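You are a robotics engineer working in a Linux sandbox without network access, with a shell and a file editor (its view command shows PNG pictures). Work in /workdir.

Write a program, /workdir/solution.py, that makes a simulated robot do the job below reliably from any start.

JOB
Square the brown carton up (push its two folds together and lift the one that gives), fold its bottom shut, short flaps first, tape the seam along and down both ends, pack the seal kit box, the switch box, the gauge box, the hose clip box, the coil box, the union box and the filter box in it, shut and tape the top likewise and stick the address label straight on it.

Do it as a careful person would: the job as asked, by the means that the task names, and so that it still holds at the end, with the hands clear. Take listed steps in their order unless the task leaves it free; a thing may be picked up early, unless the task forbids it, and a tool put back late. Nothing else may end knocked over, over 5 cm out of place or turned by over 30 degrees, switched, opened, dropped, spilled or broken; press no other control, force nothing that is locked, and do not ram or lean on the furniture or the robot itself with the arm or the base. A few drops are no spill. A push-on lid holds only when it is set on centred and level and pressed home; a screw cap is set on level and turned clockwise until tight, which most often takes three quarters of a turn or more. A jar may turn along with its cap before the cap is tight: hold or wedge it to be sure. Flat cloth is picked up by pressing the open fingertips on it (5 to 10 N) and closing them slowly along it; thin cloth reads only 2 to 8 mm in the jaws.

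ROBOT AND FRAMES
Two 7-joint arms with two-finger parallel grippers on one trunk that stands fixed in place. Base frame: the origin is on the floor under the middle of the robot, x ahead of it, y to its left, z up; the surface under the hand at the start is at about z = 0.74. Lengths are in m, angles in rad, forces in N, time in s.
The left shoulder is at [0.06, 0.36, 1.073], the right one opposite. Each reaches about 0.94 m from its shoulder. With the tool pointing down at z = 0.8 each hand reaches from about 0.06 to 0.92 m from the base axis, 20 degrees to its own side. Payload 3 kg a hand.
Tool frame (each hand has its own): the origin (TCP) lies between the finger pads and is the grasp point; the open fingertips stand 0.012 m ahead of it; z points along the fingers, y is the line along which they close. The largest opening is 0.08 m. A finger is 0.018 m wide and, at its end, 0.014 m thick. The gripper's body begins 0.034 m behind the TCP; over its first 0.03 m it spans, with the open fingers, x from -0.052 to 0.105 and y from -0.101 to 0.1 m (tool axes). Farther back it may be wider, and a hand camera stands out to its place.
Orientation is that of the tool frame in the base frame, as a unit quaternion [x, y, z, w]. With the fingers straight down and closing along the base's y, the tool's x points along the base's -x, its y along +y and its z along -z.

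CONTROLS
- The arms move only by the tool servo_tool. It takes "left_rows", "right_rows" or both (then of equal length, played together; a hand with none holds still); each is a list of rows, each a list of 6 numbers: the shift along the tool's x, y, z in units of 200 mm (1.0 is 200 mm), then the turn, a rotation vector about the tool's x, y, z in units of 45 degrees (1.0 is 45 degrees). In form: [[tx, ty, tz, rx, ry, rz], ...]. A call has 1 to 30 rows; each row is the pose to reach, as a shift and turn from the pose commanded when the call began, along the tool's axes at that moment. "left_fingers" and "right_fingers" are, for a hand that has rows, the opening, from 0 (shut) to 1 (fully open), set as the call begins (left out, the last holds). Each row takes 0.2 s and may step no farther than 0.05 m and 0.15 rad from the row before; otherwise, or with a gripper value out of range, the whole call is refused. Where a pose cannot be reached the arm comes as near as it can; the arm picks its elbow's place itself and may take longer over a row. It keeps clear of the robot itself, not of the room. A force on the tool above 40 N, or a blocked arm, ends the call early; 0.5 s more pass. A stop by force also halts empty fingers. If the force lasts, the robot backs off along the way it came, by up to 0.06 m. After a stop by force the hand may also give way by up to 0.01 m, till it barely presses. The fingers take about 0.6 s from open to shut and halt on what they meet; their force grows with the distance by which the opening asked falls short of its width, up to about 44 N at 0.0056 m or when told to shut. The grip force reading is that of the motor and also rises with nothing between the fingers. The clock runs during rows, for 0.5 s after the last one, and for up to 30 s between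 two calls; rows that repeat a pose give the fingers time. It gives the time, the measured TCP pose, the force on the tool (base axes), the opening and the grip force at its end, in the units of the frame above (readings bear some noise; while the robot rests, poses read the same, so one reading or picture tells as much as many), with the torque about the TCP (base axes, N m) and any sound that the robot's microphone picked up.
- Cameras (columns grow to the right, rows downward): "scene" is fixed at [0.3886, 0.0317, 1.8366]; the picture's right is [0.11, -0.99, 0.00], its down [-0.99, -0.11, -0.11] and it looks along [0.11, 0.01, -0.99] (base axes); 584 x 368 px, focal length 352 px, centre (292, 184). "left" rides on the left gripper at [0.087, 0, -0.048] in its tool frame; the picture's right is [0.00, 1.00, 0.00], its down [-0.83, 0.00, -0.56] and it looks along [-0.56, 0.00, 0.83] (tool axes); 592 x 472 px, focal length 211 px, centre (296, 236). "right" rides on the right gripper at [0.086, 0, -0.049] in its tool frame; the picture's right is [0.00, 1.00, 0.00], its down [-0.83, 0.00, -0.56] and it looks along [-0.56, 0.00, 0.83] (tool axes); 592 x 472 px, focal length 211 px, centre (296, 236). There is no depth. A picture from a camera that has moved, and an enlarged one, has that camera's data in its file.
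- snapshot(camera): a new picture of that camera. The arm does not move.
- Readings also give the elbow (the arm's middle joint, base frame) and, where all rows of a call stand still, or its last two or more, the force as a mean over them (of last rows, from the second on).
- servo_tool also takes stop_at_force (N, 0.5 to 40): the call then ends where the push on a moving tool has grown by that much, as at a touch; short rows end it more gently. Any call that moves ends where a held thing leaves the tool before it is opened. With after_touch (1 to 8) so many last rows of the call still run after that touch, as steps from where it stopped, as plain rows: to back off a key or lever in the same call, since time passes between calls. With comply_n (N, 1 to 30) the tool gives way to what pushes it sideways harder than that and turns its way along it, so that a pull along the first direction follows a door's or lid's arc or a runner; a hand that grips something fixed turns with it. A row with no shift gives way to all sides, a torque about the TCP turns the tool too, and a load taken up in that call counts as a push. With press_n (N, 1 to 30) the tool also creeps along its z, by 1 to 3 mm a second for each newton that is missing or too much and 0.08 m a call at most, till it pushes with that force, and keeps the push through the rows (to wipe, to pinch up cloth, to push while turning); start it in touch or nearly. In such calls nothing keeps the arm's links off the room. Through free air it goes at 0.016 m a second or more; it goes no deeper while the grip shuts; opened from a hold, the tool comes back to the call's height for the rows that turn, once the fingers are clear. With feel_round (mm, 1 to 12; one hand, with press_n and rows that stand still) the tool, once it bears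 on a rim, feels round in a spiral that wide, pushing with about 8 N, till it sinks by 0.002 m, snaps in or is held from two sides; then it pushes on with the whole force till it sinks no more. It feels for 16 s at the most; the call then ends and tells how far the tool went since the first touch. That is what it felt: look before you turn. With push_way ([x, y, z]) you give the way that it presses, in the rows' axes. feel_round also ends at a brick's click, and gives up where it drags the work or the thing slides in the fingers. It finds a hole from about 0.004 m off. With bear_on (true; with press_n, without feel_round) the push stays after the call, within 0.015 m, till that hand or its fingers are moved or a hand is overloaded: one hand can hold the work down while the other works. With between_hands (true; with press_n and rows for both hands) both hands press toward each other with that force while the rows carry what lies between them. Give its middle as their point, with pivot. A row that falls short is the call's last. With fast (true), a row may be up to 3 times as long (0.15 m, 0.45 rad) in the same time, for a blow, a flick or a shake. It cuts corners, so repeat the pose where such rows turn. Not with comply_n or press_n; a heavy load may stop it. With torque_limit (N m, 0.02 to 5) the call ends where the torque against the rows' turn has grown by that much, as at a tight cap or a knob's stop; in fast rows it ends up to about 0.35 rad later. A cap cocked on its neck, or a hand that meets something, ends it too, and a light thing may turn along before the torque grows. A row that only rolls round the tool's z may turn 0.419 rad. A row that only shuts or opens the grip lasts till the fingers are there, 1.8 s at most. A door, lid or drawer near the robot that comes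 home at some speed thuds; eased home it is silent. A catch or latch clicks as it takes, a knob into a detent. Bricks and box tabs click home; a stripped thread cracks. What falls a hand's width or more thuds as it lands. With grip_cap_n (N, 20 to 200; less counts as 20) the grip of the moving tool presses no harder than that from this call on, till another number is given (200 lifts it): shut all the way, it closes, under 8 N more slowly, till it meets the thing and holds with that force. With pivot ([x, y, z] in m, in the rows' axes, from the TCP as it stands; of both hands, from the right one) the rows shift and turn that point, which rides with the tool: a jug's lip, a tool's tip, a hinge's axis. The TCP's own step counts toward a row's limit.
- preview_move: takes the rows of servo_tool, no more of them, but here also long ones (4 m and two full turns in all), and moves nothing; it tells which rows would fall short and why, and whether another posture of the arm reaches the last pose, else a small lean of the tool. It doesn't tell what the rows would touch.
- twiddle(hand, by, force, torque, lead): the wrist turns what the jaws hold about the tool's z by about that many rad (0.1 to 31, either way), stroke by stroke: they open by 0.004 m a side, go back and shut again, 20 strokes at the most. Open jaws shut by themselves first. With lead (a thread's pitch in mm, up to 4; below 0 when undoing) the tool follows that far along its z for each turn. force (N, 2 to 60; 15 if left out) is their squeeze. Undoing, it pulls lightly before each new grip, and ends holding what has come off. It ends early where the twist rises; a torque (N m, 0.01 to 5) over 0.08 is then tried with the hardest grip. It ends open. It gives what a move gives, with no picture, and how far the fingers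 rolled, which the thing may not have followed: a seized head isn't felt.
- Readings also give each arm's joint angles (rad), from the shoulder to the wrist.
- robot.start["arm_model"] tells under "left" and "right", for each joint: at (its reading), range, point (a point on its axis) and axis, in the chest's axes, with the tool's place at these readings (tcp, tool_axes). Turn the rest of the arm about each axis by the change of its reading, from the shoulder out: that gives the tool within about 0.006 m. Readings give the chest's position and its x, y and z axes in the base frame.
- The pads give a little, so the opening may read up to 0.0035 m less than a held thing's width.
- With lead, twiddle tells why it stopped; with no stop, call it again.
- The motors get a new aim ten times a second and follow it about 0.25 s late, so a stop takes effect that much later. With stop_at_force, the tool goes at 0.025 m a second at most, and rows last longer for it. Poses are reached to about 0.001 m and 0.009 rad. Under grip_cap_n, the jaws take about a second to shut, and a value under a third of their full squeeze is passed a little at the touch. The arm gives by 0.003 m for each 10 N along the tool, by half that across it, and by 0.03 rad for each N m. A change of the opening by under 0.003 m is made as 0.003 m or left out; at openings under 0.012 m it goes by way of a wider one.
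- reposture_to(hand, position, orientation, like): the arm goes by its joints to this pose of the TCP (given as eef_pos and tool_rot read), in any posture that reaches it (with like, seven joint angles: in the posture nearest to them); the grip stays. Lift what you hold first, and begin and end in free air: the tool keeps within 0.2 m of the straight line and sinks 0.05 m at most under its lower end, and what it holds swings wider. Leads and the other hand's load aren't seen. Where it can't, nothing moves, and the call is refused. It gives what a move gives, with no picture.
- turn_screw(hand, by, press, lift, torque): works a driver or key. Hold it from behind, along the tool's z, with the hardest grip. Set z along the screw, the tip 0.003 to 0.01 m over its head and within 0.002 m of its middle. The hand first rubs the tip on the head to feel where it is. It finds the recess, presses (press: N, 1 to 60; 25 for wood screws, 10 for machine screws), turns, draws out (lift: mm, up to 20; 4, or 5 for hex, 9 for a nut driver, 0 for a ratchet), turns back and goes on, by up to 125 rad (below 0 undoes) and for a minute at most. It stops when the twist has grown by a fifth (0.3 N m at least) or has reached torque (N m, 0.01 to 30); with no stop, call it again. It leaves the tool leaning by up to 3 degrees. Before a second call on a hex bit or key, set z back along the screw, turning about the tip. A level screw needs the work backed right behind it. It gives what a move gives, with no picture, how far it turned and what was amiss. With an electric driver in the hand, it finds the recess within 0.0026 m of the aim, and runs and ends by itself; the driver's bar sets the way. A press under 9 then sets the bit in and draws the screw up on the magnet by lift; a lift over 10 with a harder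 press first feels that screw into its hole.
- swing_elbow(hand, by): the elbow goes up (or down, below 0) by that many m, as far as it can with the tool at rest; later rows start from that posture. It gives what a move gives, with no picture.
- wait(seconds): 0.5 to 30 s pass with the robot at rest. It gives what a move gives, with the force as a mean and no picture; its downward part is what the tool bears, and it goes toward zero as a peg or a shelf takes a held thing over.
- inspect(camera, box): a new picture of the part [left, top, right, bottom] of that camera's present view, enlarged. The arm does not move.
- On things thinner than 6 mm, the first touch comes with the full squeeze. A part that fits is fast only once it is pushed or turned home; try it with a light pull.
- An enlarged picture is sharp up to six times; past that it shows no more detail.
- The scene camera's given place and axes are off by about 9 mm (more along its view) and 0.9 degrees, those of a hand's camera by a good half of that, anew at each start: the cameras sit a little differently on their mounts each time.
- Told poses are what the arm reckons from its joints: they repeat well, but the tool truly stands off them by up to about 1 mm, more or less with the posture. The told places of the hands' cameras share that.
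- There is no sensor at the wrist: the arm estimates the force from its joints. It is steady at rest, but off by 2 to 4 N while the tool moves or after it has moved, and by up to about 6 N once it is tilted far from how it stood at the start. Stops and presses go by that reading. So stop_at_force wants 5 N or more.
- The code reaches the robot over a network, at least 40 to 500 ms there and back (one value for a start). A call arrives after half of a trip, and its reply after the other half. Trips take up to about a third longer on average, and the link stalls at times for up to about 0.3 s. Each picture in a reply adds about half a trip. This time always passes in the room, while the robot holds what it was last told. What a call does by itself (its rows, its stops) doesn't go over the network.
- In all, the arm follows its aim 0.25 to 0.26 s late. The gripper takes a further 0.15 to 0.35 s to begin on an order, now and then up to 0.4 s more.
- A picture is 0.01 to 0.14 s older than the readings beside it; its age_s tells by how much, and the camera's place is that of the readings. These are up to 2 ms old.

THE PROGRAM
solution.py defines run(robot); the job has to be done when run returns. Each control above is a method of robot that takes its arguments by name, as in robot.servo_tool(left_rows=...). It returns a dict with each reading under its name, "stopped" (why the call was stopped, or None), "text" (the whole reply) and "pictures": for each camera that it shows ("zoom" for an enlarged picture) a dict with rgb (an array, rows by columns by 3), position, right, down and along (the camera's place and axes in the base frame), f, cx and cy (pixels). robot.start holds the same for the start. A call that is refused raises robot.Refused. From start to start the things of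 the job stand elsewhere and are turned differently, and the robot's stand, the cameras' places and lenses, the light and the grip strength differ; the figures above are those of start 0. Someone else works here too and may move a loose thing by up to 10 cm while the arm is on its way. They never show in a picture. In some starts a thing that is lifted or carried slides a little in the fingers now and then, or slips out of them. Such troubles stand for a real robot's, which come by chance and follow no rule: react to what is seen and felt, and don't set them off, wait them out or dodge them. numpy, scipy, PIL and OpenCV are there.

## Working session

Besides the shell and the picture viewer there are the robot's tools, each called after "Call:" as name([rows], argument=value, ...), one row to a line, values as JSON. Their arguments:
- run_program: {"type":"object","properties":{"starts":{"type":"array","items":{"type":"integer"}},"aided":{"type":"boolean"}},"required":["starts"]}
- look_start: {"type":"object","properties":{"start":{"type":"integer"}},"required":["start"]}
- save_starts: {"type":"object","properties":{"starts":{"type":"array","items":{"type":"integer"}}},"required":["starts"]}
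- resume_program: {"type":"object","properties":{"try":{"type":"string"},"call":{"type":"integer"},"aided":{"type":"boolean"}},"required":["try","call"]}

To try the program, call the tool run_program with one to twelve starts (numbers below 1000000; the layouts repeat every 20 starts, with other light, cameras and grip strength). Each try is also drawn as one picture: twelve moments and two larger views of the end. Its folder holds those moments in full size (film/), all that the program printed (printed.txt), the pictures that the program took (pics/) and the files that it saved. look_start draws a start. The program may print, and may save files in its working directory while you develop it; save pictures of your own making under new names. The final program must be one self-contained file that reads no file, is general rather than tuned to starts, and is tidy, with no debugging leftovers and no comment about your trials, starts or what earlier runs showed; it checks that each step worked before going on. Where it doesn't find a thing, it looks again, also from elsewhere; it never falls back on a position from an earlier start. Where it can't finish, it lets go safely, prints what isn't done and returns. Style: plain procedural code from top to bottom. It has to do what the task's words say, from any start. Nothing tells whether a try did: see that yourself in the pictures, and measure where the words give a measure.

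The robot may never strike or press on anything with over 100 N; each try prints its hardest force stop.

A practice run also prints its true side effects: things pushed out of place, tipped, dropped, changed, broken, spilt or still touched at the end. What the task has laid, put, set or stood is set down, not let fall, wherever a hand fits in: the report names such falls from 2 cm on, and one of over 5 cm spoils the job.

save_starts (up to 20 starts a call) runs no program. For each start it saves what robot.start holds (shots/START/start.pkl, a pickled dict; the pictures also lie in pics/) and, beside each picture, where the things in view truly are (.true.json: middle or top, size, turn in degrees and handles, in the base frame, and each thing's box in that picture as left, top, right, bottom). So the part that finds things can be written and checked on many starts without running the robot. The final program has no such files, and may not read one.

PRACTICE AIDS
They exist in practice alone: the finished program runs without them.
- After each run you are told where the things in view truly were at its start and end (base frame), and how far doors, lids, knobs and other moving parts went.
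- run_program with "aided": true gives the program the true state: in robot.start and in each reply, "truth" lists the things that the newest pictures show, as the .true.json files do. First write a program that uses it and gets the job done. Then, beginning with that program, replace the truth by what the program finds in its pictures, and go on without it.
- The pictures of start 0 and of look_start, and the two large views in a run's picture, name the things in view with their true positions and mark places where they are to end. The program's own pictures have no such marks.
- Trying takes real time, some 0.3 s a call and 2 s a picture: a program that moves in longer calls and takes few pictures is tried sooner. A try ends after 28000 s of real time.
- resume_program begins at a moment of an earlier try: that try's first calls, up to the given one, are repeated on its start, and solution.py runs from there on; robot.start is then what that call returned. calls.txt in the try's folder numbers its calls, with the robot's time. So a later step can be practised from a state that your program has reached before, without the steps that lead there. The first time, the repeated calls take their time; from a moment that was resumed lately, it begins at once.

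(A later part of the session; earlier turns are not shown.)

```bash
cd /workdir && wc -l solution.py src/* && awk 'length>120{print FILENAME": "FNR": "length}' src/*.py && grep -n "force_on" -r src dev/*.py | head; cat dev/build.py
```

```text
  1931 solution.py
   284 src/a_base.py
    80 src/b_const.py
   554 src/c_steps.py
   238 src/d1_fit.py
   325 src/d2_see.py
   450 src/e_job.py
  3862 total
src/a_base.py: 223: 123
src/c_steps.py: 106: 126
src/c_steps.py: 122: 127
src/c_steps.py: 235: 127
src/c_steps.py: 273: 121
src/c_steps.py: 537: 121
src/d1_fit.py: 222: 129
src/d1_fit.py: 234: 122
src/d2_see.py: 150: 127
src/d2_see.py: 314: 124
src/d2_see.py: 320: 132
src/e_job.py: 33: 128
src/e_job.py: 115: 121
src/e_job.py: 119: 123
src/e_job.py: 134: 121
src/e_job.py: 170: 122
src/e_job.py: 210: 121
src/e_job.py: 323: 124
src/a_base.py:129:def force_on(hand):
dev/gunlog.py:18:            print('      gun', DEV['n'], 'roller', np.round(1000 * r), g and np.round(1000 * carry(back, g['handles'][0])), g and g['tilt'], 'F', carry(turn(Z, -yaw_of(state['carton'])), force_on('right')).round(0), 'T', np.round(P[:3, :3].T @ state['reply']['right_wrist_torque'], 2), 'L', force_on('left')[2], _true_frame(T)[0].get("front"), _true_frame(T)[1])
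dev/inhand.py:14:                            print('        inhand', DEV['n'], n, p, carry(back, t['handles'][0]) if t.get('handles') else '', 'tilt', t['tilt'], 'F', force_on(h))
dev/p22.py:36:            print('      gun', DEV['n'], 'roller', np.round(1000 * r), g and np.round(1000 * carry(back, g['handles'][0])), g and g['tilt'], 'F', carry(turn(Z, -yaw_of(state['carton'])), force_on('right')).round(0), 'T', np.round(P[:3, :3].T @ state['reply']['right_wrist_torque'], 2), 'L', force_on('left')[2], *_true_frame(T))
dev/sq.py:16:        f0 = force_on('left'); p0 = pose_of('left')[2, 3]
dev/sq.py:18:        f1 = force_on('left'); p1 = pose_of('left')[2, 3]; r1 = pose_of('right')
dev/sq2.py:8:        builtins.print(i, 'rack', w.get('now'), 'tilt', c['tilt'], c['centre'], c['yaw'], 'L', force_on('left'), '%.4f' % pose_of('left')[2, 3], 'R', force_on('right'), '%.4f' % pose_of('right')[2, 3])
dev/x1.py:5:    print(tag,DEV['n'],'w',opening('right'),'F',np.round(Ci[:3,:3]@force_on('right'),1),[(np.round(1000*(carry(Ci,t['centre'])-[0,0,TOP_RIM+CARD])),np.round(1000*carry(np.linalg.inv(pose_of('right')),t['centre']))) for t in r['truth'] if 'address' in t['name']])
dev/x1.py:9:        print('left F',force_on('left'))
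dev/x1.py:15:        _go(hand,*p,**k); shot('lay'); print('left F',force_on('left'))
"""build.py [final] [truth] [from=RUN:STAGE] [upto=N]"""
import sys,base64,glob,os
a=sys.argv[1:]; opt=dict(x.split('=') for x in a if '=' in x)
R=lambda f:open('/workdir/'+f).read()
parts=['src/a_base.py','src/b_const.py','src/c_steps.py']+(['dev/hooks.py'] if 'truth' in a else ['src/d1_fit.py','src/d2_see.py'])+['src/e_job.py']
s=''.join(map(R,parts))
if 'final' not in a:
    res=None
    if 'from' in opt:
        run,st=opt['from'].split(':'); f=glob.glob('/workdir/runs/%s/state%s.pkl'%(run if '_' in run else run+'_*',st))[0]
        import pickle; print('resume',os.path.basename(os.path.dirname(f)),'call',pickle.load(open(f,'rb'))['n'])
        res=(int(st),base64.b64encode(open(f,'rb').read()).decode())
    s+='\nRESUME=%r\nUPTO=%s\n'%(res,opt.get('upto',99))+R('dev/log.py')
    if 'extra' in opt: s+=R('dev/'+opt['extra']+'.py')
open('/workdir/solution.py','w').write(s); compile(s,'solution.py','exec')
```

```bash
cd /workdir && for f in src/*.py; do awk -v f=$f 'length>120{print f":"FNR": "$0}' $f; done; sed -n 122,136p src/a_base.py; cat dev/ed.py; sed -n 1,40p dev/log.py
```

```text
src/a_base.py:223:         seeds += [[1.2, 1.2, -1.15, 1.9, 2.5, 0.6, -3], [0, 0.7, 0.1, 1.9, -2.2, 0.5, 0.9], [1, 1.2, -1, 2, 0, -0.2, -0.5]]
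src/c_steps.py:106:         return clamp_paths(*[(raised(pose, TOP_RIM - 0.013), 0, HALF_SHORT + CARD + gap) for pose, gap in stations], pitch=50)
src/c_steps.py:122:     path = [behind(0.012, 0.15), behind(0.012, 0), behind(-stroke, 0), behind(0.008 - stroke, 0), behind(0.008 - stroke, 0.15)]
src/c_steps.py:235:         return carton @ shift(*([0.05, reach * sin(angle) - HALF_SHORT, TOP_RIM + reach * cos(angle)] + clear * normal)) @ hand
src/c_steps.py:273:     """Carry the gun between a pose over its place and one at the carton, wide of the left hand and low over the rest."""
src/c_steps.py:537:     go("right", label_over(carton, -0.015, -0.004), label_over(carton, -0.045, -0.004), label_over(carton, -0.055, 0.03),
src/d1_fit.py:222:             parts.append(cuboid(hinge, (SLOT - half, -CARD / 2, 0), (half - SLOT, CARD / 2, end * (0.0855 if long else 0.0845))))
src/d1_fit.py:234:     return [cuboid(gun, (-0.058, -0.011, -0.0147), (0.068, 0.011, 0.0147)), disc(gun, ROLL, ROLL_RADIUS, (-0.024, 0.024))]
src/d2_see.py:150:             map(overview, HANDS), views_round("right", (state["edge"] + 0.25, -0.35), (0, 70), 0.36), map(overview, ["right"]))
src/d2_see.py:314:     strips += [(end * X, [[end * (HALF_LONG + CARD), 0, top - z] for z in np.linspace(0.012, 0.032, 6)]) for end in (1, -1)]
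src/d2_see.py:320:                                           project(view, carry(carton, np.add(points, y * Y)))[None])[0] for y in (0.055, 0, -0.055))
src/e_job.py:33:     return [box @ turn(Z, yaw) @ shift(part * size[yaw % 180 // 90], 0, TABLE + size[2] - 0.004) @ turn(Y, lean) @ down(0, 0, 0)
src/e_job.py:115:     points = np.vstack([carry(grasp, hand_points(0.08)), carry(box, grid_points(length / 2, width / 2, [TABLE + 0.01]))])
src/e_job.py:119:                 and plan_posture("left", reach_path(grasp, [way @ grasp]))[0] > slack and not in_the_way(name, way @ box)):
src/e_job.py:134:     carry_box(name, box, [blend(grasp, way @ grasp, part) for part in np.linspace(0, 1, 13)], blocks + other_boxes(name))
src/e_job.py:170:     """The hand's path that takes a box which stands on a side and tips it till it will settle flat; None if none fits."""
src/e_job.py:210:     """Stow a box, or first make that possible: lay it flat, take it to a free place, or draw the carton away from it."""
src/e_job.py:323:         carry_out("bring the carton into place", step, lambda: see_carton({state["lie"]: goal}) and stands_at(goal, within))
    return pose


def opening(hand):
    return state["reply"][hand + "_gripper_width"]


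def force_on(hand):
    return np.array(state["reply"][hand + "_ft_force"], float)


def holds(hand):
    """Whether the fingers are shut on something."""
    return state["grips"][hand] == 0 and opening(hand) > 0.008

def sub(f,*pairs):
    f='/workdir/'+f; s=open(f).read()
    for a,b in pairs:
        assert s.count(a)==1,(f,a,s.count(a)); s=s.replace(a,b)
    open(f,'w').write(s)


# ================= DEV logging
import pickle, base64, traceback
DEV = dict(n=0, k=0, T={}, stage='')
import builtins
def print(*a, **k):
    with open('log.txt', 'a') as f: builtins.print(*a, file=f)
    if str(a[0]).startswith(('While', 'Stopped', 'The carton', '== end')): builtins.print(*[str(x)[:170] for x in a])
np.set_printoptions(precision=3, suppress=True, linewidth=200)
_call = call
def call(control, **a):
    DEV['n'] += 1
    try:
        r = _call(control, **a)
    except Failed as e:
        DEV['n'] -= 1
        print('      REFUSED', control, a.get('hand'), np.round(a.get('position', [0]), 3), str(e)[25:300])
        raise
    snd = [v for k, v in r.items() if 'sound' in k and v]
    if r.get('stopped') or snd:
        print('      call %d t=%.0f %s: %s %s' % (DEV['n'], r['t'], control, (r['stopped'] or '')[:100], snd or ''), 'L', r['left_eef_pos'], r['left_ft_force'], 'R', r['right_eef_pos'], r['right_ft_force'])
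    if 'fell short' in r['text'] or 'falls short' in r['text']:
        print('      call %d' % DEV['n'], [l for l in r['text'].split('\n') if 'short' in l][:2])
    for h in HANDS:
        f = np.linalg.norm(r.get(h + '_ft_force', 0))
        if f > 27: print('      call %d force %s %.0f at' % (DEV['n'], h, f), r[h + '_eef_pos'])
    if r.get('pictures'):
        for cam, pic in r['pictures'].items():
            d = {k: v for k, v in pic.items() if k != 'rgb'}
            src = a.get('camera')
            d.update(png=cv2.imencode('.png', pic['rgb'][..., ::-1])[1], truth=r.get('truth'), cam=src, zoom=cam == 'zoom', tag=DEV.get('tag'), stage=DEV['stage'], k=DEV['k'],
                     hands={h: pose_of(h) for h in HANDS}, gaps={h: opening(h) for h in HANDS}, t=state['reply']['t'], n=DEV['n'])
            pickle.dump(d, open('v%03d_%s_%s.pkl' % (DEV['n'], DEV.get('tag'), src), 'wb'))
        DEV['T'].update({t['name']: t for t in r.get('truth') or []})
    return r

def _tagged(name, after=None):
    f = globals()[name]
    def g(*a, **k):
```

```bash
cd /workdir && sed -n 1,284p src/a_base.py
```

```text
"""Square a carton, tape its bottom, pack seven boxes, tape its top and label it.

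Poses are 4 x 4 matrices in the base frame, lengths are in metres and angles in degrees.
The carton's frame lies on the floor under its middle, with x along the seam and z up.
"""
from contextlib import suppress
from itertools import chain, islice, product

import cv2
import numpy as np
from scipy.optimize import least_squares
from scipy.spatial.transform import Rotation

HANDS = {"left": 1, "right": -1}
X, Y, Z = np.eye(3)
TABLE = 0.74
state = {}


class Failed(Exception):
    """A move or a step could not be done."""


class GivenUp(Exception):
    """A step could not be done in several tries."""


# ---------------------------------------------------------------- geometry

def sin(degrees):
    return np.sin(np.radians(degrees))


def cos(degrees):
    return np.cos(np.radians(degrees))


def unit(vector):
    return np.asarray(vector, float) / np.linalg.norm(vector)


def wrap(degrees, period=360.0):
    return (degrees + period / 2) % period - period / 2


def shift(x, y, z):
    pose = np.eye(4)
    pose[:3, 3] = x, y, z
    return pose


def turn(axis, degrees):
    cross = np.array([[0, -axis[2], axis[1]], [axis[2], 0, -axis[0]], [-axis[1], axis[0], 0]])
    pose = np.eye(4)
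    pose[:3, :3] += sin(degrees) * cross + (1 - cos(degrees)) * cross @ cross
    return pose


def ground(x, y, yaw):
    return shift(x, y, 0) @ turn(Z, yaw)


def yaw_of(pose):
    return np.degrees(np.arctan2(pose[1, 0], pose[0, 0]))


def carry(pose, points):
    return np.asarray(points, float) @ pose[:3, :3].T + pose[:3, 3]


def raised(pose, height):
    return shift(0, 0, height) @ pose


def tool(position, along, camera):
    """A hand pose with the fingers pointing along one direction and the camera toward another."""
    z = unit(along)
    y = unit(np.cross(z, camera))
    pose = shift(*position)
    pose[:3, :3] = np.column_stack([np.cross(y, z), y, z])
    return pose


def down(x, y, z, yaw=0.0):
    """A hand pose with the fingers straight down; at yaw 0 the camera is on the robot's side."""
    return shift(x, y, z) @ turn(Z, yaw) @ tool([0, 0, 0], -Z, -X)


def twist(start, end):
    """The rotation vector from one pose to another, in the axes of the first."""
    return Rotation.from_matrix(start[:3, :3].T @ end[:3, :3]).as_rotvec()


def apart(start, end):
    return np.linalg.norm(end[:3, 3] - start[:3, 3]), np.linalg.norm(twist(start, end))


def blend(start, end, part):
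    pose = shift(*(start[:3, 3] + part * (end[:3, 3] - start[:3, 3])))
    pose[:3, :3] = start[:3, :3] @ Rotation.from_rotvec(part * twist(start, end)).as_matrix()
    return pose


def steps(first, last, count):
    return np.linspace(first, last, count + 1)[1:]


# ---------------------------------------------------------------- arms

def call(control, **arguments):
    try:
        reply = getattr(state["robot"], control)(**arguments)
    except state["robot"].Refused as refusal:
        raise Failed(f"the robot refused a move ({refusal})") from refusal
    state["reply"] = {**state["reply"], **reply}
    return reply


def pose_of(hand):
    pose = shift(*state["reply"][hand + "_eef_pos"])
    pose[:3, :3] = Rotation.from_quat(state["reply"][hand + "_tool_rot"]).as_matrix()
    return pose


def opening(hand):
    return state["reply"][hand + "_gripper_width"]


def force_on(hand):
    return np.array(state["reply"][hand + "_ft_force"], float)


def holds(hand):
    """Whether the fingers are shut on something."""
    return state["grips"][hand] == 0 and opening(hand) > 0.008


def move(paths, step=0.045, grip=None, touch=None):
    """Lead hands through lists of poses together, by at most `step` a row (one value or one a pose).

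    With `touch` the move ends where the push has grown by that many newtons, and tells if it did.
    """
    count = max(len(path) for path in paths.values())
    paths = {hand: [state["aim"][hand]] + list(path) + [path[-1]] * (count - len(path))
             for hand, path in paths.items()}
    rows = []
    for index, limit in enumerate(np.broadcast_to(step, count)):
        gaps = np.array([apart(path[index], path[index + 1]) for path in paths.values()])
        pieces = int(np.ceil(max(1, gaps[:, 0].max() / limit, gaps[:, 1].max() / min(0.14, 14 * limit))))
        rows += [{hand: blend(path[index], path[index + 1], part) for hand, path in paths.items()}
                 for part in steps(0, 1, pieces)]
    while rows:
        aim = state["aim"]
        size = next((index for index, row in enumerate(rows[:30])
                     if any(apart(aim[hand], row[hand])[1] > 2.8 for hand in row)), 30)
        batch, rows = rows[:size], rows[size:]
        arguments = {} if touch is None else {"stop_at_force": touch}
        for hand in paths:
            back = np.linalg.inv(aim[hand])
            arguments[hand + "_rows"] = [[*map(float, (back @ row[hand])[:3, 3] / 0.2),
                                          *map(float, twist(aim[hand], row[hand]) / (np.pi / 4))] for row in batch]
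            if grip is not None:
                arguments[hand + "_fingers"] = state["grips"][hand] = float(np.clip(grip / 0.08, 0, 1))
        stopped = call("servo_tool", **arguments)["stopped"]
        misses = np.array([apart(pose_of(hand), batch[-1][hand]) for hand in paths])
        astray = misses[:, 0].max() > 0.018 or misses[:, 1].max() > 0.09
        aim.update({hand: pose_of(hand) for hand in (HANDS if stopped else paths)} if stopped or astray else batch[-1])
        if stopped and touch is not None:
            return True
        if stopped or astray:
            raise Failed(stopped or "a hand fell short of its pose")
    return False


def go(hand, *poses, **options):
    return move({hand: poses or [state["aim"][hand]]}, **options)


def set_grip(hand, width):
    go(hand, *[state["aim"][hand]] * 4, grip=width)


def arm_chain(hand, joints):
    """The hand's pose at these joint angles (rad), how it changes with each of them, and where the wrist is."""
    model, chest = state["arms"][hand], state["chest"]
    pose, points, axes = chest, [], []
    for point, axis, change in zip(model["point"], model["axis"], joints - model["at"]):
        points.append(carry(pose, point))
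        axes.append(pose[:3, :3] @ axis)
        swing = turn(axis, np.degrees(change))
        swing[:3, 3] = point - swing[:3, :3] @ point
        pose = pose @ swing
    pose = pose @ tool(model["tcp"], model["tool_axes"][2], model["tool_axes"][0])
    axes = np.array(axes)
    return pose, np.vstack([np.cross(axes, pose[:3, 3] - points).T, 0.3 * axes.T]), points[5]


def solve_arm(hand, goal, joints, rounds, pull):
    """Joint angles near the given ones that reach a pose, and how much room they leave (below 0: none)."""
    low, high = state["arms"][hand]["range"].T
    for remaining in range(rounds, -1, -1):
        pose, slopes, _ = arm_chain(hand, joints)
        error = np.r_[goal[:3, 3] - pose[:3, 3], 0.3 * pose[:3, :3] @ twist(pose, goal)]
        if not remaining:
            break
        inverse = slopes.T @ np.linalg.inv(slopes @ slopes.T + 1e-4 * np.eye(6))
        change = inverse @ error
        if remaining > 3:
            strain = 3 * ((2 * joints - low - high) / (high - low)) ** 5 + joints * np.eye(7)[2]
            change -= pull * (np.eye(7) - inverse @ slopes) @ strain
        joints = np.clip(joints + change / max(1, np.abs(change).max() / 0.3), low, high)
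    room = min(np.minimum(joints - low, high - joints).min(), 5 * np.linalg.svd(slopes)[1][-1], 0.45)
    return joints, room if np.linalg.norm(error) < 0.003 else -np.linalg.norm(error)


def plan_posture(hand, path, over=None):
    """The posture at the first pose of a path that leaves the joints most room all along it.

    For a flat reach over a block, postures with the wrist turned over are tried too, and the wrist has to clear it.
    """
    seeds = [[0.3, 0.3, 0, 2, forearm, 1.2, roll] for forearm in (0, 1.5, -1.5) for roll in (-2.5, -0.8, 1.0)]
    if over:
        seeds += [[1.2, 1.2, -1.15, 1.9, 2.5, 0.6, -3], [0, 0.7, 0.1, 1.9, -2.2, 0.5, 0.9], [1, 1.2, -1, 2, 0, -0.2, -0.5]]
    best, tried = (-9.0, -9.0, None), []
    for seed in seeds:
        first, room = solve_arm(hand, path[0], np.array(seed, float), 30, 0.02 if over else 0.15)
        if room < 0 or any(np.abs(first - other).max() < 0.3 for other in tried):
            continue
        tried.append(first)
        joints = first
        for start, end in zip(path, path[1:]):
            distance, angle = apart(start, end)
            for part in steps(0, 1, 1 + int(max(distance / 0.1, angle / 0.4))):
                joints, here = solve_arm(hand, blend(start, end, part), joints, 5, 0.1)
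                room = min(room, here, 10 * (clearance([arm_chain(hand, joints)[2]], [over]) - 0.085) if over else 1)
        merit = room - 0.04 * abs(first[2]) - 0.02 * abs(first[4]) - 0.01 * abs(first[6] + 0.8)
        if merit > best[0]:
            best = merit, room, first
    return best[1:]


def travel(hand, *path, over=None):
    """Swing the arm through free air to the first pose of a path, in a posture that suits the rest."""
    joints = plan_posture(hand, path, over)[1]
    if joints is None:
        raise Failed(f"the {hand} arm cannot reach its place")
    quaternion = Rotation.from_matrix(path[0][:3, :3]).as_quat()
    stopped = call("reposture_to", hand=hand, position=path[0][:3, 3].tolist(),
                   orientation=quaternion.tolist(), like=joints.tolist())["stopped"]
    state["aim"][hand] = pose_of(hand)
    if stopped:
        raise Failed(stopped)


def rest_pose(hand):
    """Where a hand waits: high beside the work, with the carton in its camera's view."""
    x, y = state["spot"]
    return shift(x - 0.09, y + 0.27 * HANDS[hand], TABLE + 0.42) @ turn(X, -15 * HANDS[hand]) @ down(0, 0, 0)


def visit(hand, pose):
    distance, angle = apart(pose_of(hand), pose)
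    if distance > 0.012 or angle > 0.06:
        travel(hand, pose)


def park(*hands):
    for hand in hands or HANDS:
        visit(hand, rest_pose(hand))


def begin(robot):
    start = robot.start
    chest = tool(start["chest position"], start["chest axes"][2], start["chest axes"][0])
    arms = {hand: {key: np.array(value, float) for key, value in model.items()}
            for hand, model in start["arm_model"].items()}
    for model in arms.values():
        model["axis"] /= np.linalg.norm(model["axis"], axis=1, keepdims=True)
    state.clear()
    state.update(robot=robot, reply=start, chest=chest, arms=arms, spot=(0.5, -0.1), greys={}, strays=set(),
                 boxes=dict.fromkeys(BOXES), sizes={name: box["size"] for name, box in BOXES.items()},
                 grips=dict.fromkeys(HANDS, 1.0), mounts=dict.fromkeys(HANDS, np.eye(4)))
    state["aim"] = {hand: pose_of(hand) for hand in HANDS}
```

```bash
cd /workdir && cat src/e_job.py
```

```text
# ---------------------------------------------------------------- the work place

def spot(yaw):
    return ground(*state["spot"], yaw)


def taping_spot(rim):
    """Where the right hand stays clear of the leaflet, its arm of the left hand, and the gun of the arm's base."""
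    x = min(0.545, state["leaflet"] - (0.2 if rim == BOTTOM_RIM else 0.24))
    return ground(x, max(state["spot"][1], -0.16, 2.3 * (0.545 - x) - 0.18), TAPING_YAW)


def choose_spot():
    """The work place: well on the table, clear of the tape gun, and where both arms reach well."""
    state["spot"] = (float(np.clip(state["edge"] + 0.135, 0.48, 0.54)),
                     float(np.clip(state["gun"][1, 3] + 0.33, -0.18, -0.1)))


# ---------------------------------------------------------------- boxes

def grasp_width(name, box, grasp):
    return float(np.abs(box[:3, :2].T @ grasp[:3, 1]) @ state["sizes"][name][:2])


def finger_gap(width):
    return min(0.08, width + 0.018)


def any_grasps(name, box):
    size = state["sizes"][name]
    return [box @ turn(Z, yaw) @ shift(part * size[yaw % 180 // 90], 0, TABLE + size[2] - 0.004) @ turn(Y, lean) @ down(0, 0, 0)
            for part in (0, 0.25, -0.25) for yaw in (0, 180, 90, 270) if yaw % 180 == 0 or size[0] < 0.065
            for lean in (0, 15, 28)]


def reach_path(grasp, onward):
    """Poses that the arm has to get to in one posture: high up and not too near its shoulder, at a box, and on."""
    outward = grasp[:2, 3] - (0.06, 0.36)
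    above = shift(*max(0, 0.38 - np.linalg.norm(outward)) * unit(outward), TABLE + 0.265 - grasp[2, 3]) @ grasp
    return [above, raised(grasp, 0.075), grasp, *onward]


def over_carton(name, grasp):
    return [raised(pose, 0.15) for pose in way_to_carton(name, grasp, spot(PACKING_YAW))[::-6][::-1]]


def best_grasp(name, box, packing, blocks):
    """Of the grasps that the left arm reaches, the one with most room round the hand; None if none has any."""
    grasps, rated = (box_grasps if packing else any_grasps)(name, box), []
    for index, grasp in enumerate(grasps):
        gap = finger_gap(grasp_width(name, box, grasp))
        room = clearance(np.vstack([carry(raised(grasp, height), hand_points(gap)) for height in (0, 0.05)]), blocks)
        if room > 0.002:
            slack, joints = plan_posture("left", reach_path(grasp, over_carton(name, grasp) if packing else []))
            if slack > (0.07 if packing else 0.03) and abs(solve_arm("left", grasp, joints, 8, 0.1)[0][2]) < 1.1:
                rated.append((min(room, 0.012) + 0.02 * min(slack, 0.3) - 0.001 * grasp[0, 0] - 0.03 * grasp[2, 2]
                              - 0.3 * np.hypot(*(grasp - box)[:2, 3]) - 0.01 * (slack < 0.07), -index))
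    return grasps[-max(rated)[1]] if rated else None


def other_boxes(name):
    return [box_block(other, box) for other, box in state["boxes"].items() if other != name]


def pick_box(name, grasp, onward):
    """Take a box, looking at it once more from close above. Gives its pose and the grasp."""
    box = state["boxes"][name]
    offset, width = np.linalg.inv(box) @ grasp, grasp_width(name, box, grasp)
    travel("left", *reach_path(grasp, onward))
    go("left", raised(grasp, 0.075), grip=finger_gap(width))
    box = confirm_box(name)
    grasp = box @ offset
    go("left", raised(grasp, 0.03), step=0.02)
    if go("left", grasp, step=0.005, touch=12):
        raise Failed(f"the fingers came down on something at the {name}")
    set_grip("left", 0)
    if not -0.006 < opening("left") - width < 0.003:
        raise Failed(f"the fingers did not close on the {name}")
    state["box home"] = grasp
    return box, grasp


def set_box_down(goal):
    """Lower the held box till it touches the table, with the hand at about a given pose; let go of it and rise."""
    go("left", raised(goal, 0.045), step=0.02)
    go("left", raised(goal, -0.012), step=0.005, touch=10)
    if pose_of("left")[2, 3] > goal[2, 3] + 0.02:
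        raise Failed("something is in the way under the box")
    set_grip("left", finger_gap(opening("left")))
    del state["box home"]
    go("left", raised(goal, 0.2), step=0.03)


def return_box():
    """Bring the held box to its place on the table, by way of the middle if it is in the carton."""
    if state.get("in carton"):
        leave_carton()
    start, goal = state["aim"]["left"], state["box home"]
    height = max(start[2, 3], goal[2, 3] + 0.06)
    go("left", raised(start, height - start[2, 3]), raised(goal, height - goal[2, 3]), step=[0.015, 0.03])
    set_box_down(goal)


def free_way(name, box, grasp):
    """A move that takes a box to the left of the work, out of the way and far from the other boxes."""
    others = np.array([pose[:2, 3] for other, pose in state["boxes"].items() if other != name] + [[9, 9]])
    places = [(x, y) for x in np.arange(state["edge"] + 0.06, state["leaflet"] - 0.13, 0.015)
              for y in np.arange(state["spot"][1] + 0.27, state["side"] - 0.06, 0.015)]
    places.sort(key=lambda place: 0.03 * np.hypot(place[0] - 0.5, place[1] - 0.25)
                - min(np.linalg.norm(others - place, axis=1).min(), 0.11))
    slack = min(plan_posture("left", reach_path(grasp, []))[0] - 0.01, 0.07)
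    length, width, _ = state["sizes"][name]
    points = np.vstack([carry(grasp, hand_points(0.08)), carry(box, grid_points(length / 2, width / 2, [TABLE + 0.01]))])
    for place, yaw in product(places[:120:3], (0, 60, -60)):
        way = ground(*place, yaw) @ shift(*-box[:3, 3])
        if (clearance(carry(way, points), other_boxes(name) + fixed_blocks()[1:]) > 0.008
                and plan_posture("left", reach_path(grasp, [way @ grasp]))[0] > slack and not in_the_way(name, way @ box)):
            return way
    raise Failed(f"there is no free place for the {name}")


def move_aside(wanted, blocks):
    """Take a box to a free place; if the fingers have no room at it, take a neighbour away instead."""
    for name in sorted(state["boxes"], key=lambda name: apart(state["boxes"][wanted], state["boxes"][name])[0])[:4]:
        grasp = best_grasp(name, state["boxes"][name], False, blocks + other_boxes(name))
        if grasp is not None:
            break
    else:
        raise Failed(f"no room to grasp the {wanted}")
    way = free_way(name, state["boxes"][name], grasp)
    box, grasp = pick_box(name, grasp, [way @ grasp])
    carry_box(name, box, [blend(grasp, way @ grasp, part) for part in np.linspace(0, 1, 13)], blocks + other_boxes(name))
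    set_box_down(way @ grasp)
    state["boxes"][name] = way @ box


def clear_stray(name):
    """Push a box that has gone astray in the carton to the nearer end, or take it out again if it is in the middle."""
    x, y, z = locate_inside(name)
    lane, height = np.copysign(1, y), max(z - TABLE + 0.01, 0.034)
    if abs(x) > 0.075 and height < 0.09:
        state["settled"] = name
        return
    grasp = in_lane(lane, np.clip(x, -0.014, 0.014), 0.034)
    home = None if abs(x) > 0.028 else free_way(name, ground(*grasp[:2, 3], yaw_of(grasp)), grasp) @ grasp
    travel("left", in_lane(lane, 0, 0.265), grasp, *[] if home is None else [home])
    state["in carton"] = True
    go("left", in_lane(lane, 0, height + 0.06), step=0.02, grip=0.08 if home is not None else 0)
    if home is None:
        push_to_end(lane, np.sign(x), height, 0.08)
        state["settled"] = name
        leave_carton()
        return
    if go("left", raised(grasp, height - 0.034), step=0.005, touch=10):
        raise Failed(f"the fingers came down on something at the {name}")
    set_grip("left", 0)
    if not holds("left"):
        raise Failed(f"the fingers did not close on the {name}")
    state["box home"] = home
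    return_box()


def on_a_side(name):
    return state["sizes"][name][2] > BOXES[name]["size"][2] + 0.005


def best_tipping(name, box, blocks):
    """The hand's path that takes a box which stands on a side and tips it till it will settle flat; None if none fits."""
    def tipping(yaw, lean, tip):
        edge = np.sign(tip) * width / 2
        return [box @ turn(Z, yaw) @ shift(edge, 0, TABLE + 0.002 * part) @ turn(Y, tip * part)
                @ shift(-edge, 0, height - 0.008) @ turn(Y, lean) @ down(0, 0, 0) for part in np.linspace(0, 1, 13)]

    length, width, height = state["sizes"][name]
    points = np.vstack([hand_points(finger_gap(length)), grid_points(0.06, 0.06, (-0.15, -0.21, -0.27))])
    paths = [tipping(yaw, lean, tip) for yaw in (90, 270) for lean, tip in ((-15, 60), (0, 60), (45, -60))]
    rated = [(plan_posture("left", reach_path(path[0], path[4::4]))[0], index) for index, path in enumerate(paths)
             if clearance(np.vstack([carry(pose, points) for pose in path]), blocks) > 0.004]
    slack, index = max(rated, default=(0, 0))
    return paths[index] if slack > 0.04 else None


def lay_flat(name, path):
    correction = pick_box(name, path[0], path[4::4])[1] @ np.linalg.inv(path[0])
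    del state["box home"]
    go("left", *[correction @ pose for pose in path[1:]])
    set_grip("left", finger_gap(opening("left")))
    state["sizes"][name] = BOXES[name]["size"]
    go("left", raised(state["aim"]["left"], 0.2), step=0.03)


def in_the_way(name, box):
    """Whether a box lies where the carton is to be worked on, or where it could not be taken later."""
    flat, low = state["carton"], [TABLE + 0.01]
    sleeve, finger = grid_points(0.137, 0.125, low, 15), grid_points(0.012, 0.012, low) + 0.133 * Y
    swept = [carry(blend(flat, spot(0), part), np.vstack([sleeve, finger])) for part in steps(0, 1, 10)]
    swept += [carry(spot(yaw), grid_points(0.135, 0.1, low, 15)) for yaw in range(0, 180, 20)]
    swept += [carry(blend(spot(yaw), taping_spot(BOTTOM_RIM), part), grid_points(0.135, 0.1, low, 15))
              for yaw in (0, 90) for part in steps(0, 1, 4)]
    if clearance(np.vstack([carry(flat, finger)] + swept), [box_block(name, box)]) < 0.004:
        return True
    later = [box_block(other, state["boxes"][other]) for other in list(BOXES)[list(BOXES).index(name) + 1:]]
    blocks = fixed_blocks() + later + [carton_block(spot(PACKING_YAW), 0.19)]
    return (best_tipping(name, box, blocks) if on_a_side(name) else best_grasp(name, box, True, blocks)) is None


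def pack_box(name):
    """Stow a box, or first make that possible: lay it flat, take it to a free place, or draw the carton away from it."""
    state["settled"] = None
    place_carton(spot(PACKING_YAW), TOP_RIM)
    box, fixed = state["boxes"][name], fixed_blocks() + [carton_block(state["carton"], 0.19)]
    blocks = fixed + other_boxes(name)
    way = best_tipping(name, box, blocks) if on_a_side(name) else best_grasp(name, box, True, blocks)
    if way is None:
        if best_grasp(name, box, False, blocks) is None and clearance([[*box[:2, 3], TABLE]], fixed[-1:]) < 0.11:
            away = shift(0, 0.09 * np.sign(state["spot"][1] - box[1, 3]), 0)
            fixed[-1] = carton_block(place_carton(away @ spot(PACKING_YAW), TOP_RIM), 0.19)
        move_aside(name, fixed)
    elif on_a_side(name):
        lay_flat(name, way)
    else:
        stow_box(name, *pick_box(name, way, over_carton(name, way)), blocks)


def is_packed(name):
    """Whether the box lies in the carton. If it got there astray, it is first cleared out of the later ones' way."""
    for tries_left in (3, 2, 1, 0):
        if not see_inside(name):
            state["strays"].discard(name)
            see_boxes()
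            return False
        if state["settled"] == name or not tries_left:
            del state["boxes"][name]
            return True
        state["strays"].add(name)
        attempt(f"clear the {name} out of the way", lambda: clear_stray(name))


def is_aside(name):
    see_boxes()
    return not in_the_way(name, state["boxes"][name])


# ---------------------------------------------------------------- trying and checking

def withdraw(hand):
    """Let go and lift the hand clear of the work."""
    pose = state["aim"][hand]
    if pose[2, 3] < TABLE + 0.33:
        set_grip(hand, min(0.08, opening(hand) + 0.015))
        if hand == "left" and state.get("in carton"):
            leave_carton()
            pose = state["aim"][hand]
        back = pose @ shift(0, 0, -0.025)
        go(hand, back, raised(back, max(0, TABLE + 0.33 - back[2, 3])), step=[0.008, 0.025])
    park(hand)


def holds_gun():
    return "gun home" in state and holds("right") and opening("right") < 0.03


def back_off():
    """Put down what the hands hold, and bring them to their waiting places."""
    call("wait", seconds=1.5)
    if holds_gun():
        with suppress(Failed):
            go("right", raised(state["aim"]["right"], 0.03), step=0.01)
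        with suppress(Failed):
            withdraw("left")
        with suppress(Failed):
            lay_gun_down()
    if holds_gun():
        with suppress(Failed):
            grasp = gun_grasp(state["gun home"])
            travel("right", raised(grasp, 0.2), grasp)
            lay_gun_down()
    if holds("left") and "box home" in state:
        with suppress(Failed):
            return_box()
    for hand in ("right", "left"):
        with suppress(Failed):
            withdraw(hand)


def attempt(task, step):
    try:
        step()
    except Failed as failure:
        print(f"While trying to {task}: {failure}.")
        back_off()


def carry_out(task, step, done, tries=5):
    """Do a step, and again if need be, till the cameras show that it worked."""
    for _ in range(tries):
        attempt(task, step)
        if done():
            return
    raise GivenUp(f"could not {task}")


def stands_at(goal, within):
    carton = state["carton"]
    return apart(carton, goal)[0] < within and abs(wrap(yaw_of(carton) - yaw_of(goal), 180)) < 7


def face_like(goal):
    """Of the standing carton's two frames, half a turn apart, take the one nearer to the goal."""
    if abs(wrap(yaw_of(goal) - yaw_of(state["carton"]))) > 90:
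        state.update(carton=state["carton"] @ turn(Z, 180), flaps=state["flaps"][[1, 0, 3, 2]])
    return state["carton"]


def place_carton(goal, rim, within=0.012):
    """Bring the standing carton to a pose: by a long flap while they stand up, else between the hands."""
    def step():
        (swivel if max(state["flaps"][2:]) < 20 else shift_carton)(face_like(goal), goal, rim)

    if not stands_at(goal, within):
        carry_out("bring the carton into place", step, lambda: see_carton({state["lie"]: goal}) and stands_at(goal, within))
    return face_like(goal)


def work_at(task, goal, rim, action, done, within=0.012):
    """Do something to the standing carton at a given pose, and look at the outcome."""
    carry_out(task, lambda: action(place_carton(goal, rim, within)),
              lambda: see_carton({state["lie"]: state["carton"]}) and done())


# ---------------------------------------------------------------- the job

def survey():
    carry_out("find the flat carton", calibrate, lambda: "carton" in state)
    see_table([overview(hand) for hand in HANDS])
    see_gun()
    see_label()
    see_boxes()
    choose_spot()


def clear_space():
    for name in 2 * list(BOXES):
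        if in_the_way(name, state["boxes"][name]):
            carry_out(f"move the {name} aside", lambda: move_aside(name, fixed_blocks()), lambda: is_aside(name))


def square_carton():
    carry_out("square the carton up", lambda: square_up(state["carton"], min(state["rack"], 78), spot(0)),
              lambda: see_carton({"lying": spot(0)}) and abs(state["rack"] - 90) < 8)


def stand_carton():
    carry_out("stand the carton bottom up", lambda: stand_up(state["carton"], spot(0)),
              lambda: see_carton({"bottom up": spot(90), "lying": spot(0)}) == "bottom up")


def shut_bottom():
    def fold_long(carton):
        if max(state["flaps"][2:]) < 20:
            crease_short_flaps(carton)
        fold_long_flaps(carton, BOTTOM_RIM)

    work_at("fold the short bottom flaps", spot(90), BOTTOM_RIM,
            lambda carton: fold_short_flaps(carton, BOTTOM_RIM, 3), lambda: min(state["flaps"][:2]) > 30)
    work_at("fold the long bottom flaps", taping_spot(BOTTOM_RIM), BOTTOM_RIM, fold_long,
            lambda: min(state["flaps"][2:]) > 30)


def return_gun():
    take_gun()
    lay_gun_down()
    park()


def tape_seam(end, rim):
    work_at(f"tape the {end}", taping_spot(rim), rim, lambda carton: run_tape(carton, rim),
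            lambda: min(state["flaps"][2:]) > 60 and see_tape(rim))
    if "gun home" in state:
        with suppress(GivenUp):
            carry_out("put the tape gun back", return_gun, lambda: "gun home" not in state)


def tape_bottom():
    tape_seam("bottom", BOTTOM_RIM)


def turn_over():
    carry_out("tip the carton on its end", lambda: turn_on_end(place_carton(spot(0), BOTTOM_RIM), spot(0)),
              lambda: see_carton({"on end": spot(0), "bottom up": spot(0)}) == "on end")
    carry_out("stand the carton upright", lambda: turn_upright(state["carton"], spot(PACKING_YAW)),
              lambda: see_carton({"upright": spot(PACKING_YAW), "on end": spot(0)}) == "upright")


def pack_boxes():
    for name in BOXES:
        carry_out(f"pack the {name}", lambda: pack_box(name), lambda: is_packed(name), 9)


def shut_top():
    state["spot"] = state["spot"][0], -0.08
    work_at("fold the short top flaps", spot(-90), TOP_RIM,
            lambda carton: fold_short_flaps(carton, TOP_RIM, 15), lambda: min(state["flaps"][:2]) > 30)
    folding_spot = ground(max(taping_spot(TOP_RIM)[0, 3], 0.525), state["spot"][1], TAPING_YAW)
    work_at("fold the long top flaps", folding_spot, TOP_RIM, fold_top_long_flaps,
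            lambda: min(state["flaps"][2:]) > 30)


def tape_top():
    tape_seam("top", TOP_RIM)


def stick_label():
    goal = taping_spot(TOP_RIM) @ turn(Z, LABEL_YAW - TAPING_YAW)
    work_at("stick the label on", goal, TOP_RIM, lay_label, see_label_on_carton, 0.035)
    work_at("press the label down", goal, TOP_RIM, lambda _: press_label(state["label"]), see_label_on_carton, 0.1)
    offset = np.linalg.inv(state["carton"]) @ state["label"]
    if abs(wrap(yaw_of(offset), 180)) > 8 or abs(offset[0, 3]) > 0.06 or abs(offset[1, 3]) > 0.054:
        raise Failed("the label is not straight on the carton")


STAGES = [
    ("looking the table over", survey),
    ("making room", clear_space),
    ("squaring the carton up", square_carton),
    ("standing it bottom up", stand_carton),
    ("folding the bottom shut", shut_bottom),
    ("taping the bottom", tape_bottom),
    ("turning the carton over", turn_over),
    ("packing the boxes", pack_boxes),
    ("folding the top shut", shut_top),
    ("taping the top", tape_top),
    ("sticking the label on", stick_label),
]


def run(robot):
    begin(robot)
    for index, (_, stage) in enumerate(STAGES):
        try:
            stage()
        except Exception as failure:
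            back_off()
            print(f"Stopped: {failure}. Not done: {', '.join(name for name, _ in STAGES[index:])}.")
            return
    print("The carton is packed, taped and labelled.")
    if "gun home" in state:
        print("Not done: putting the tape gun back.")
```

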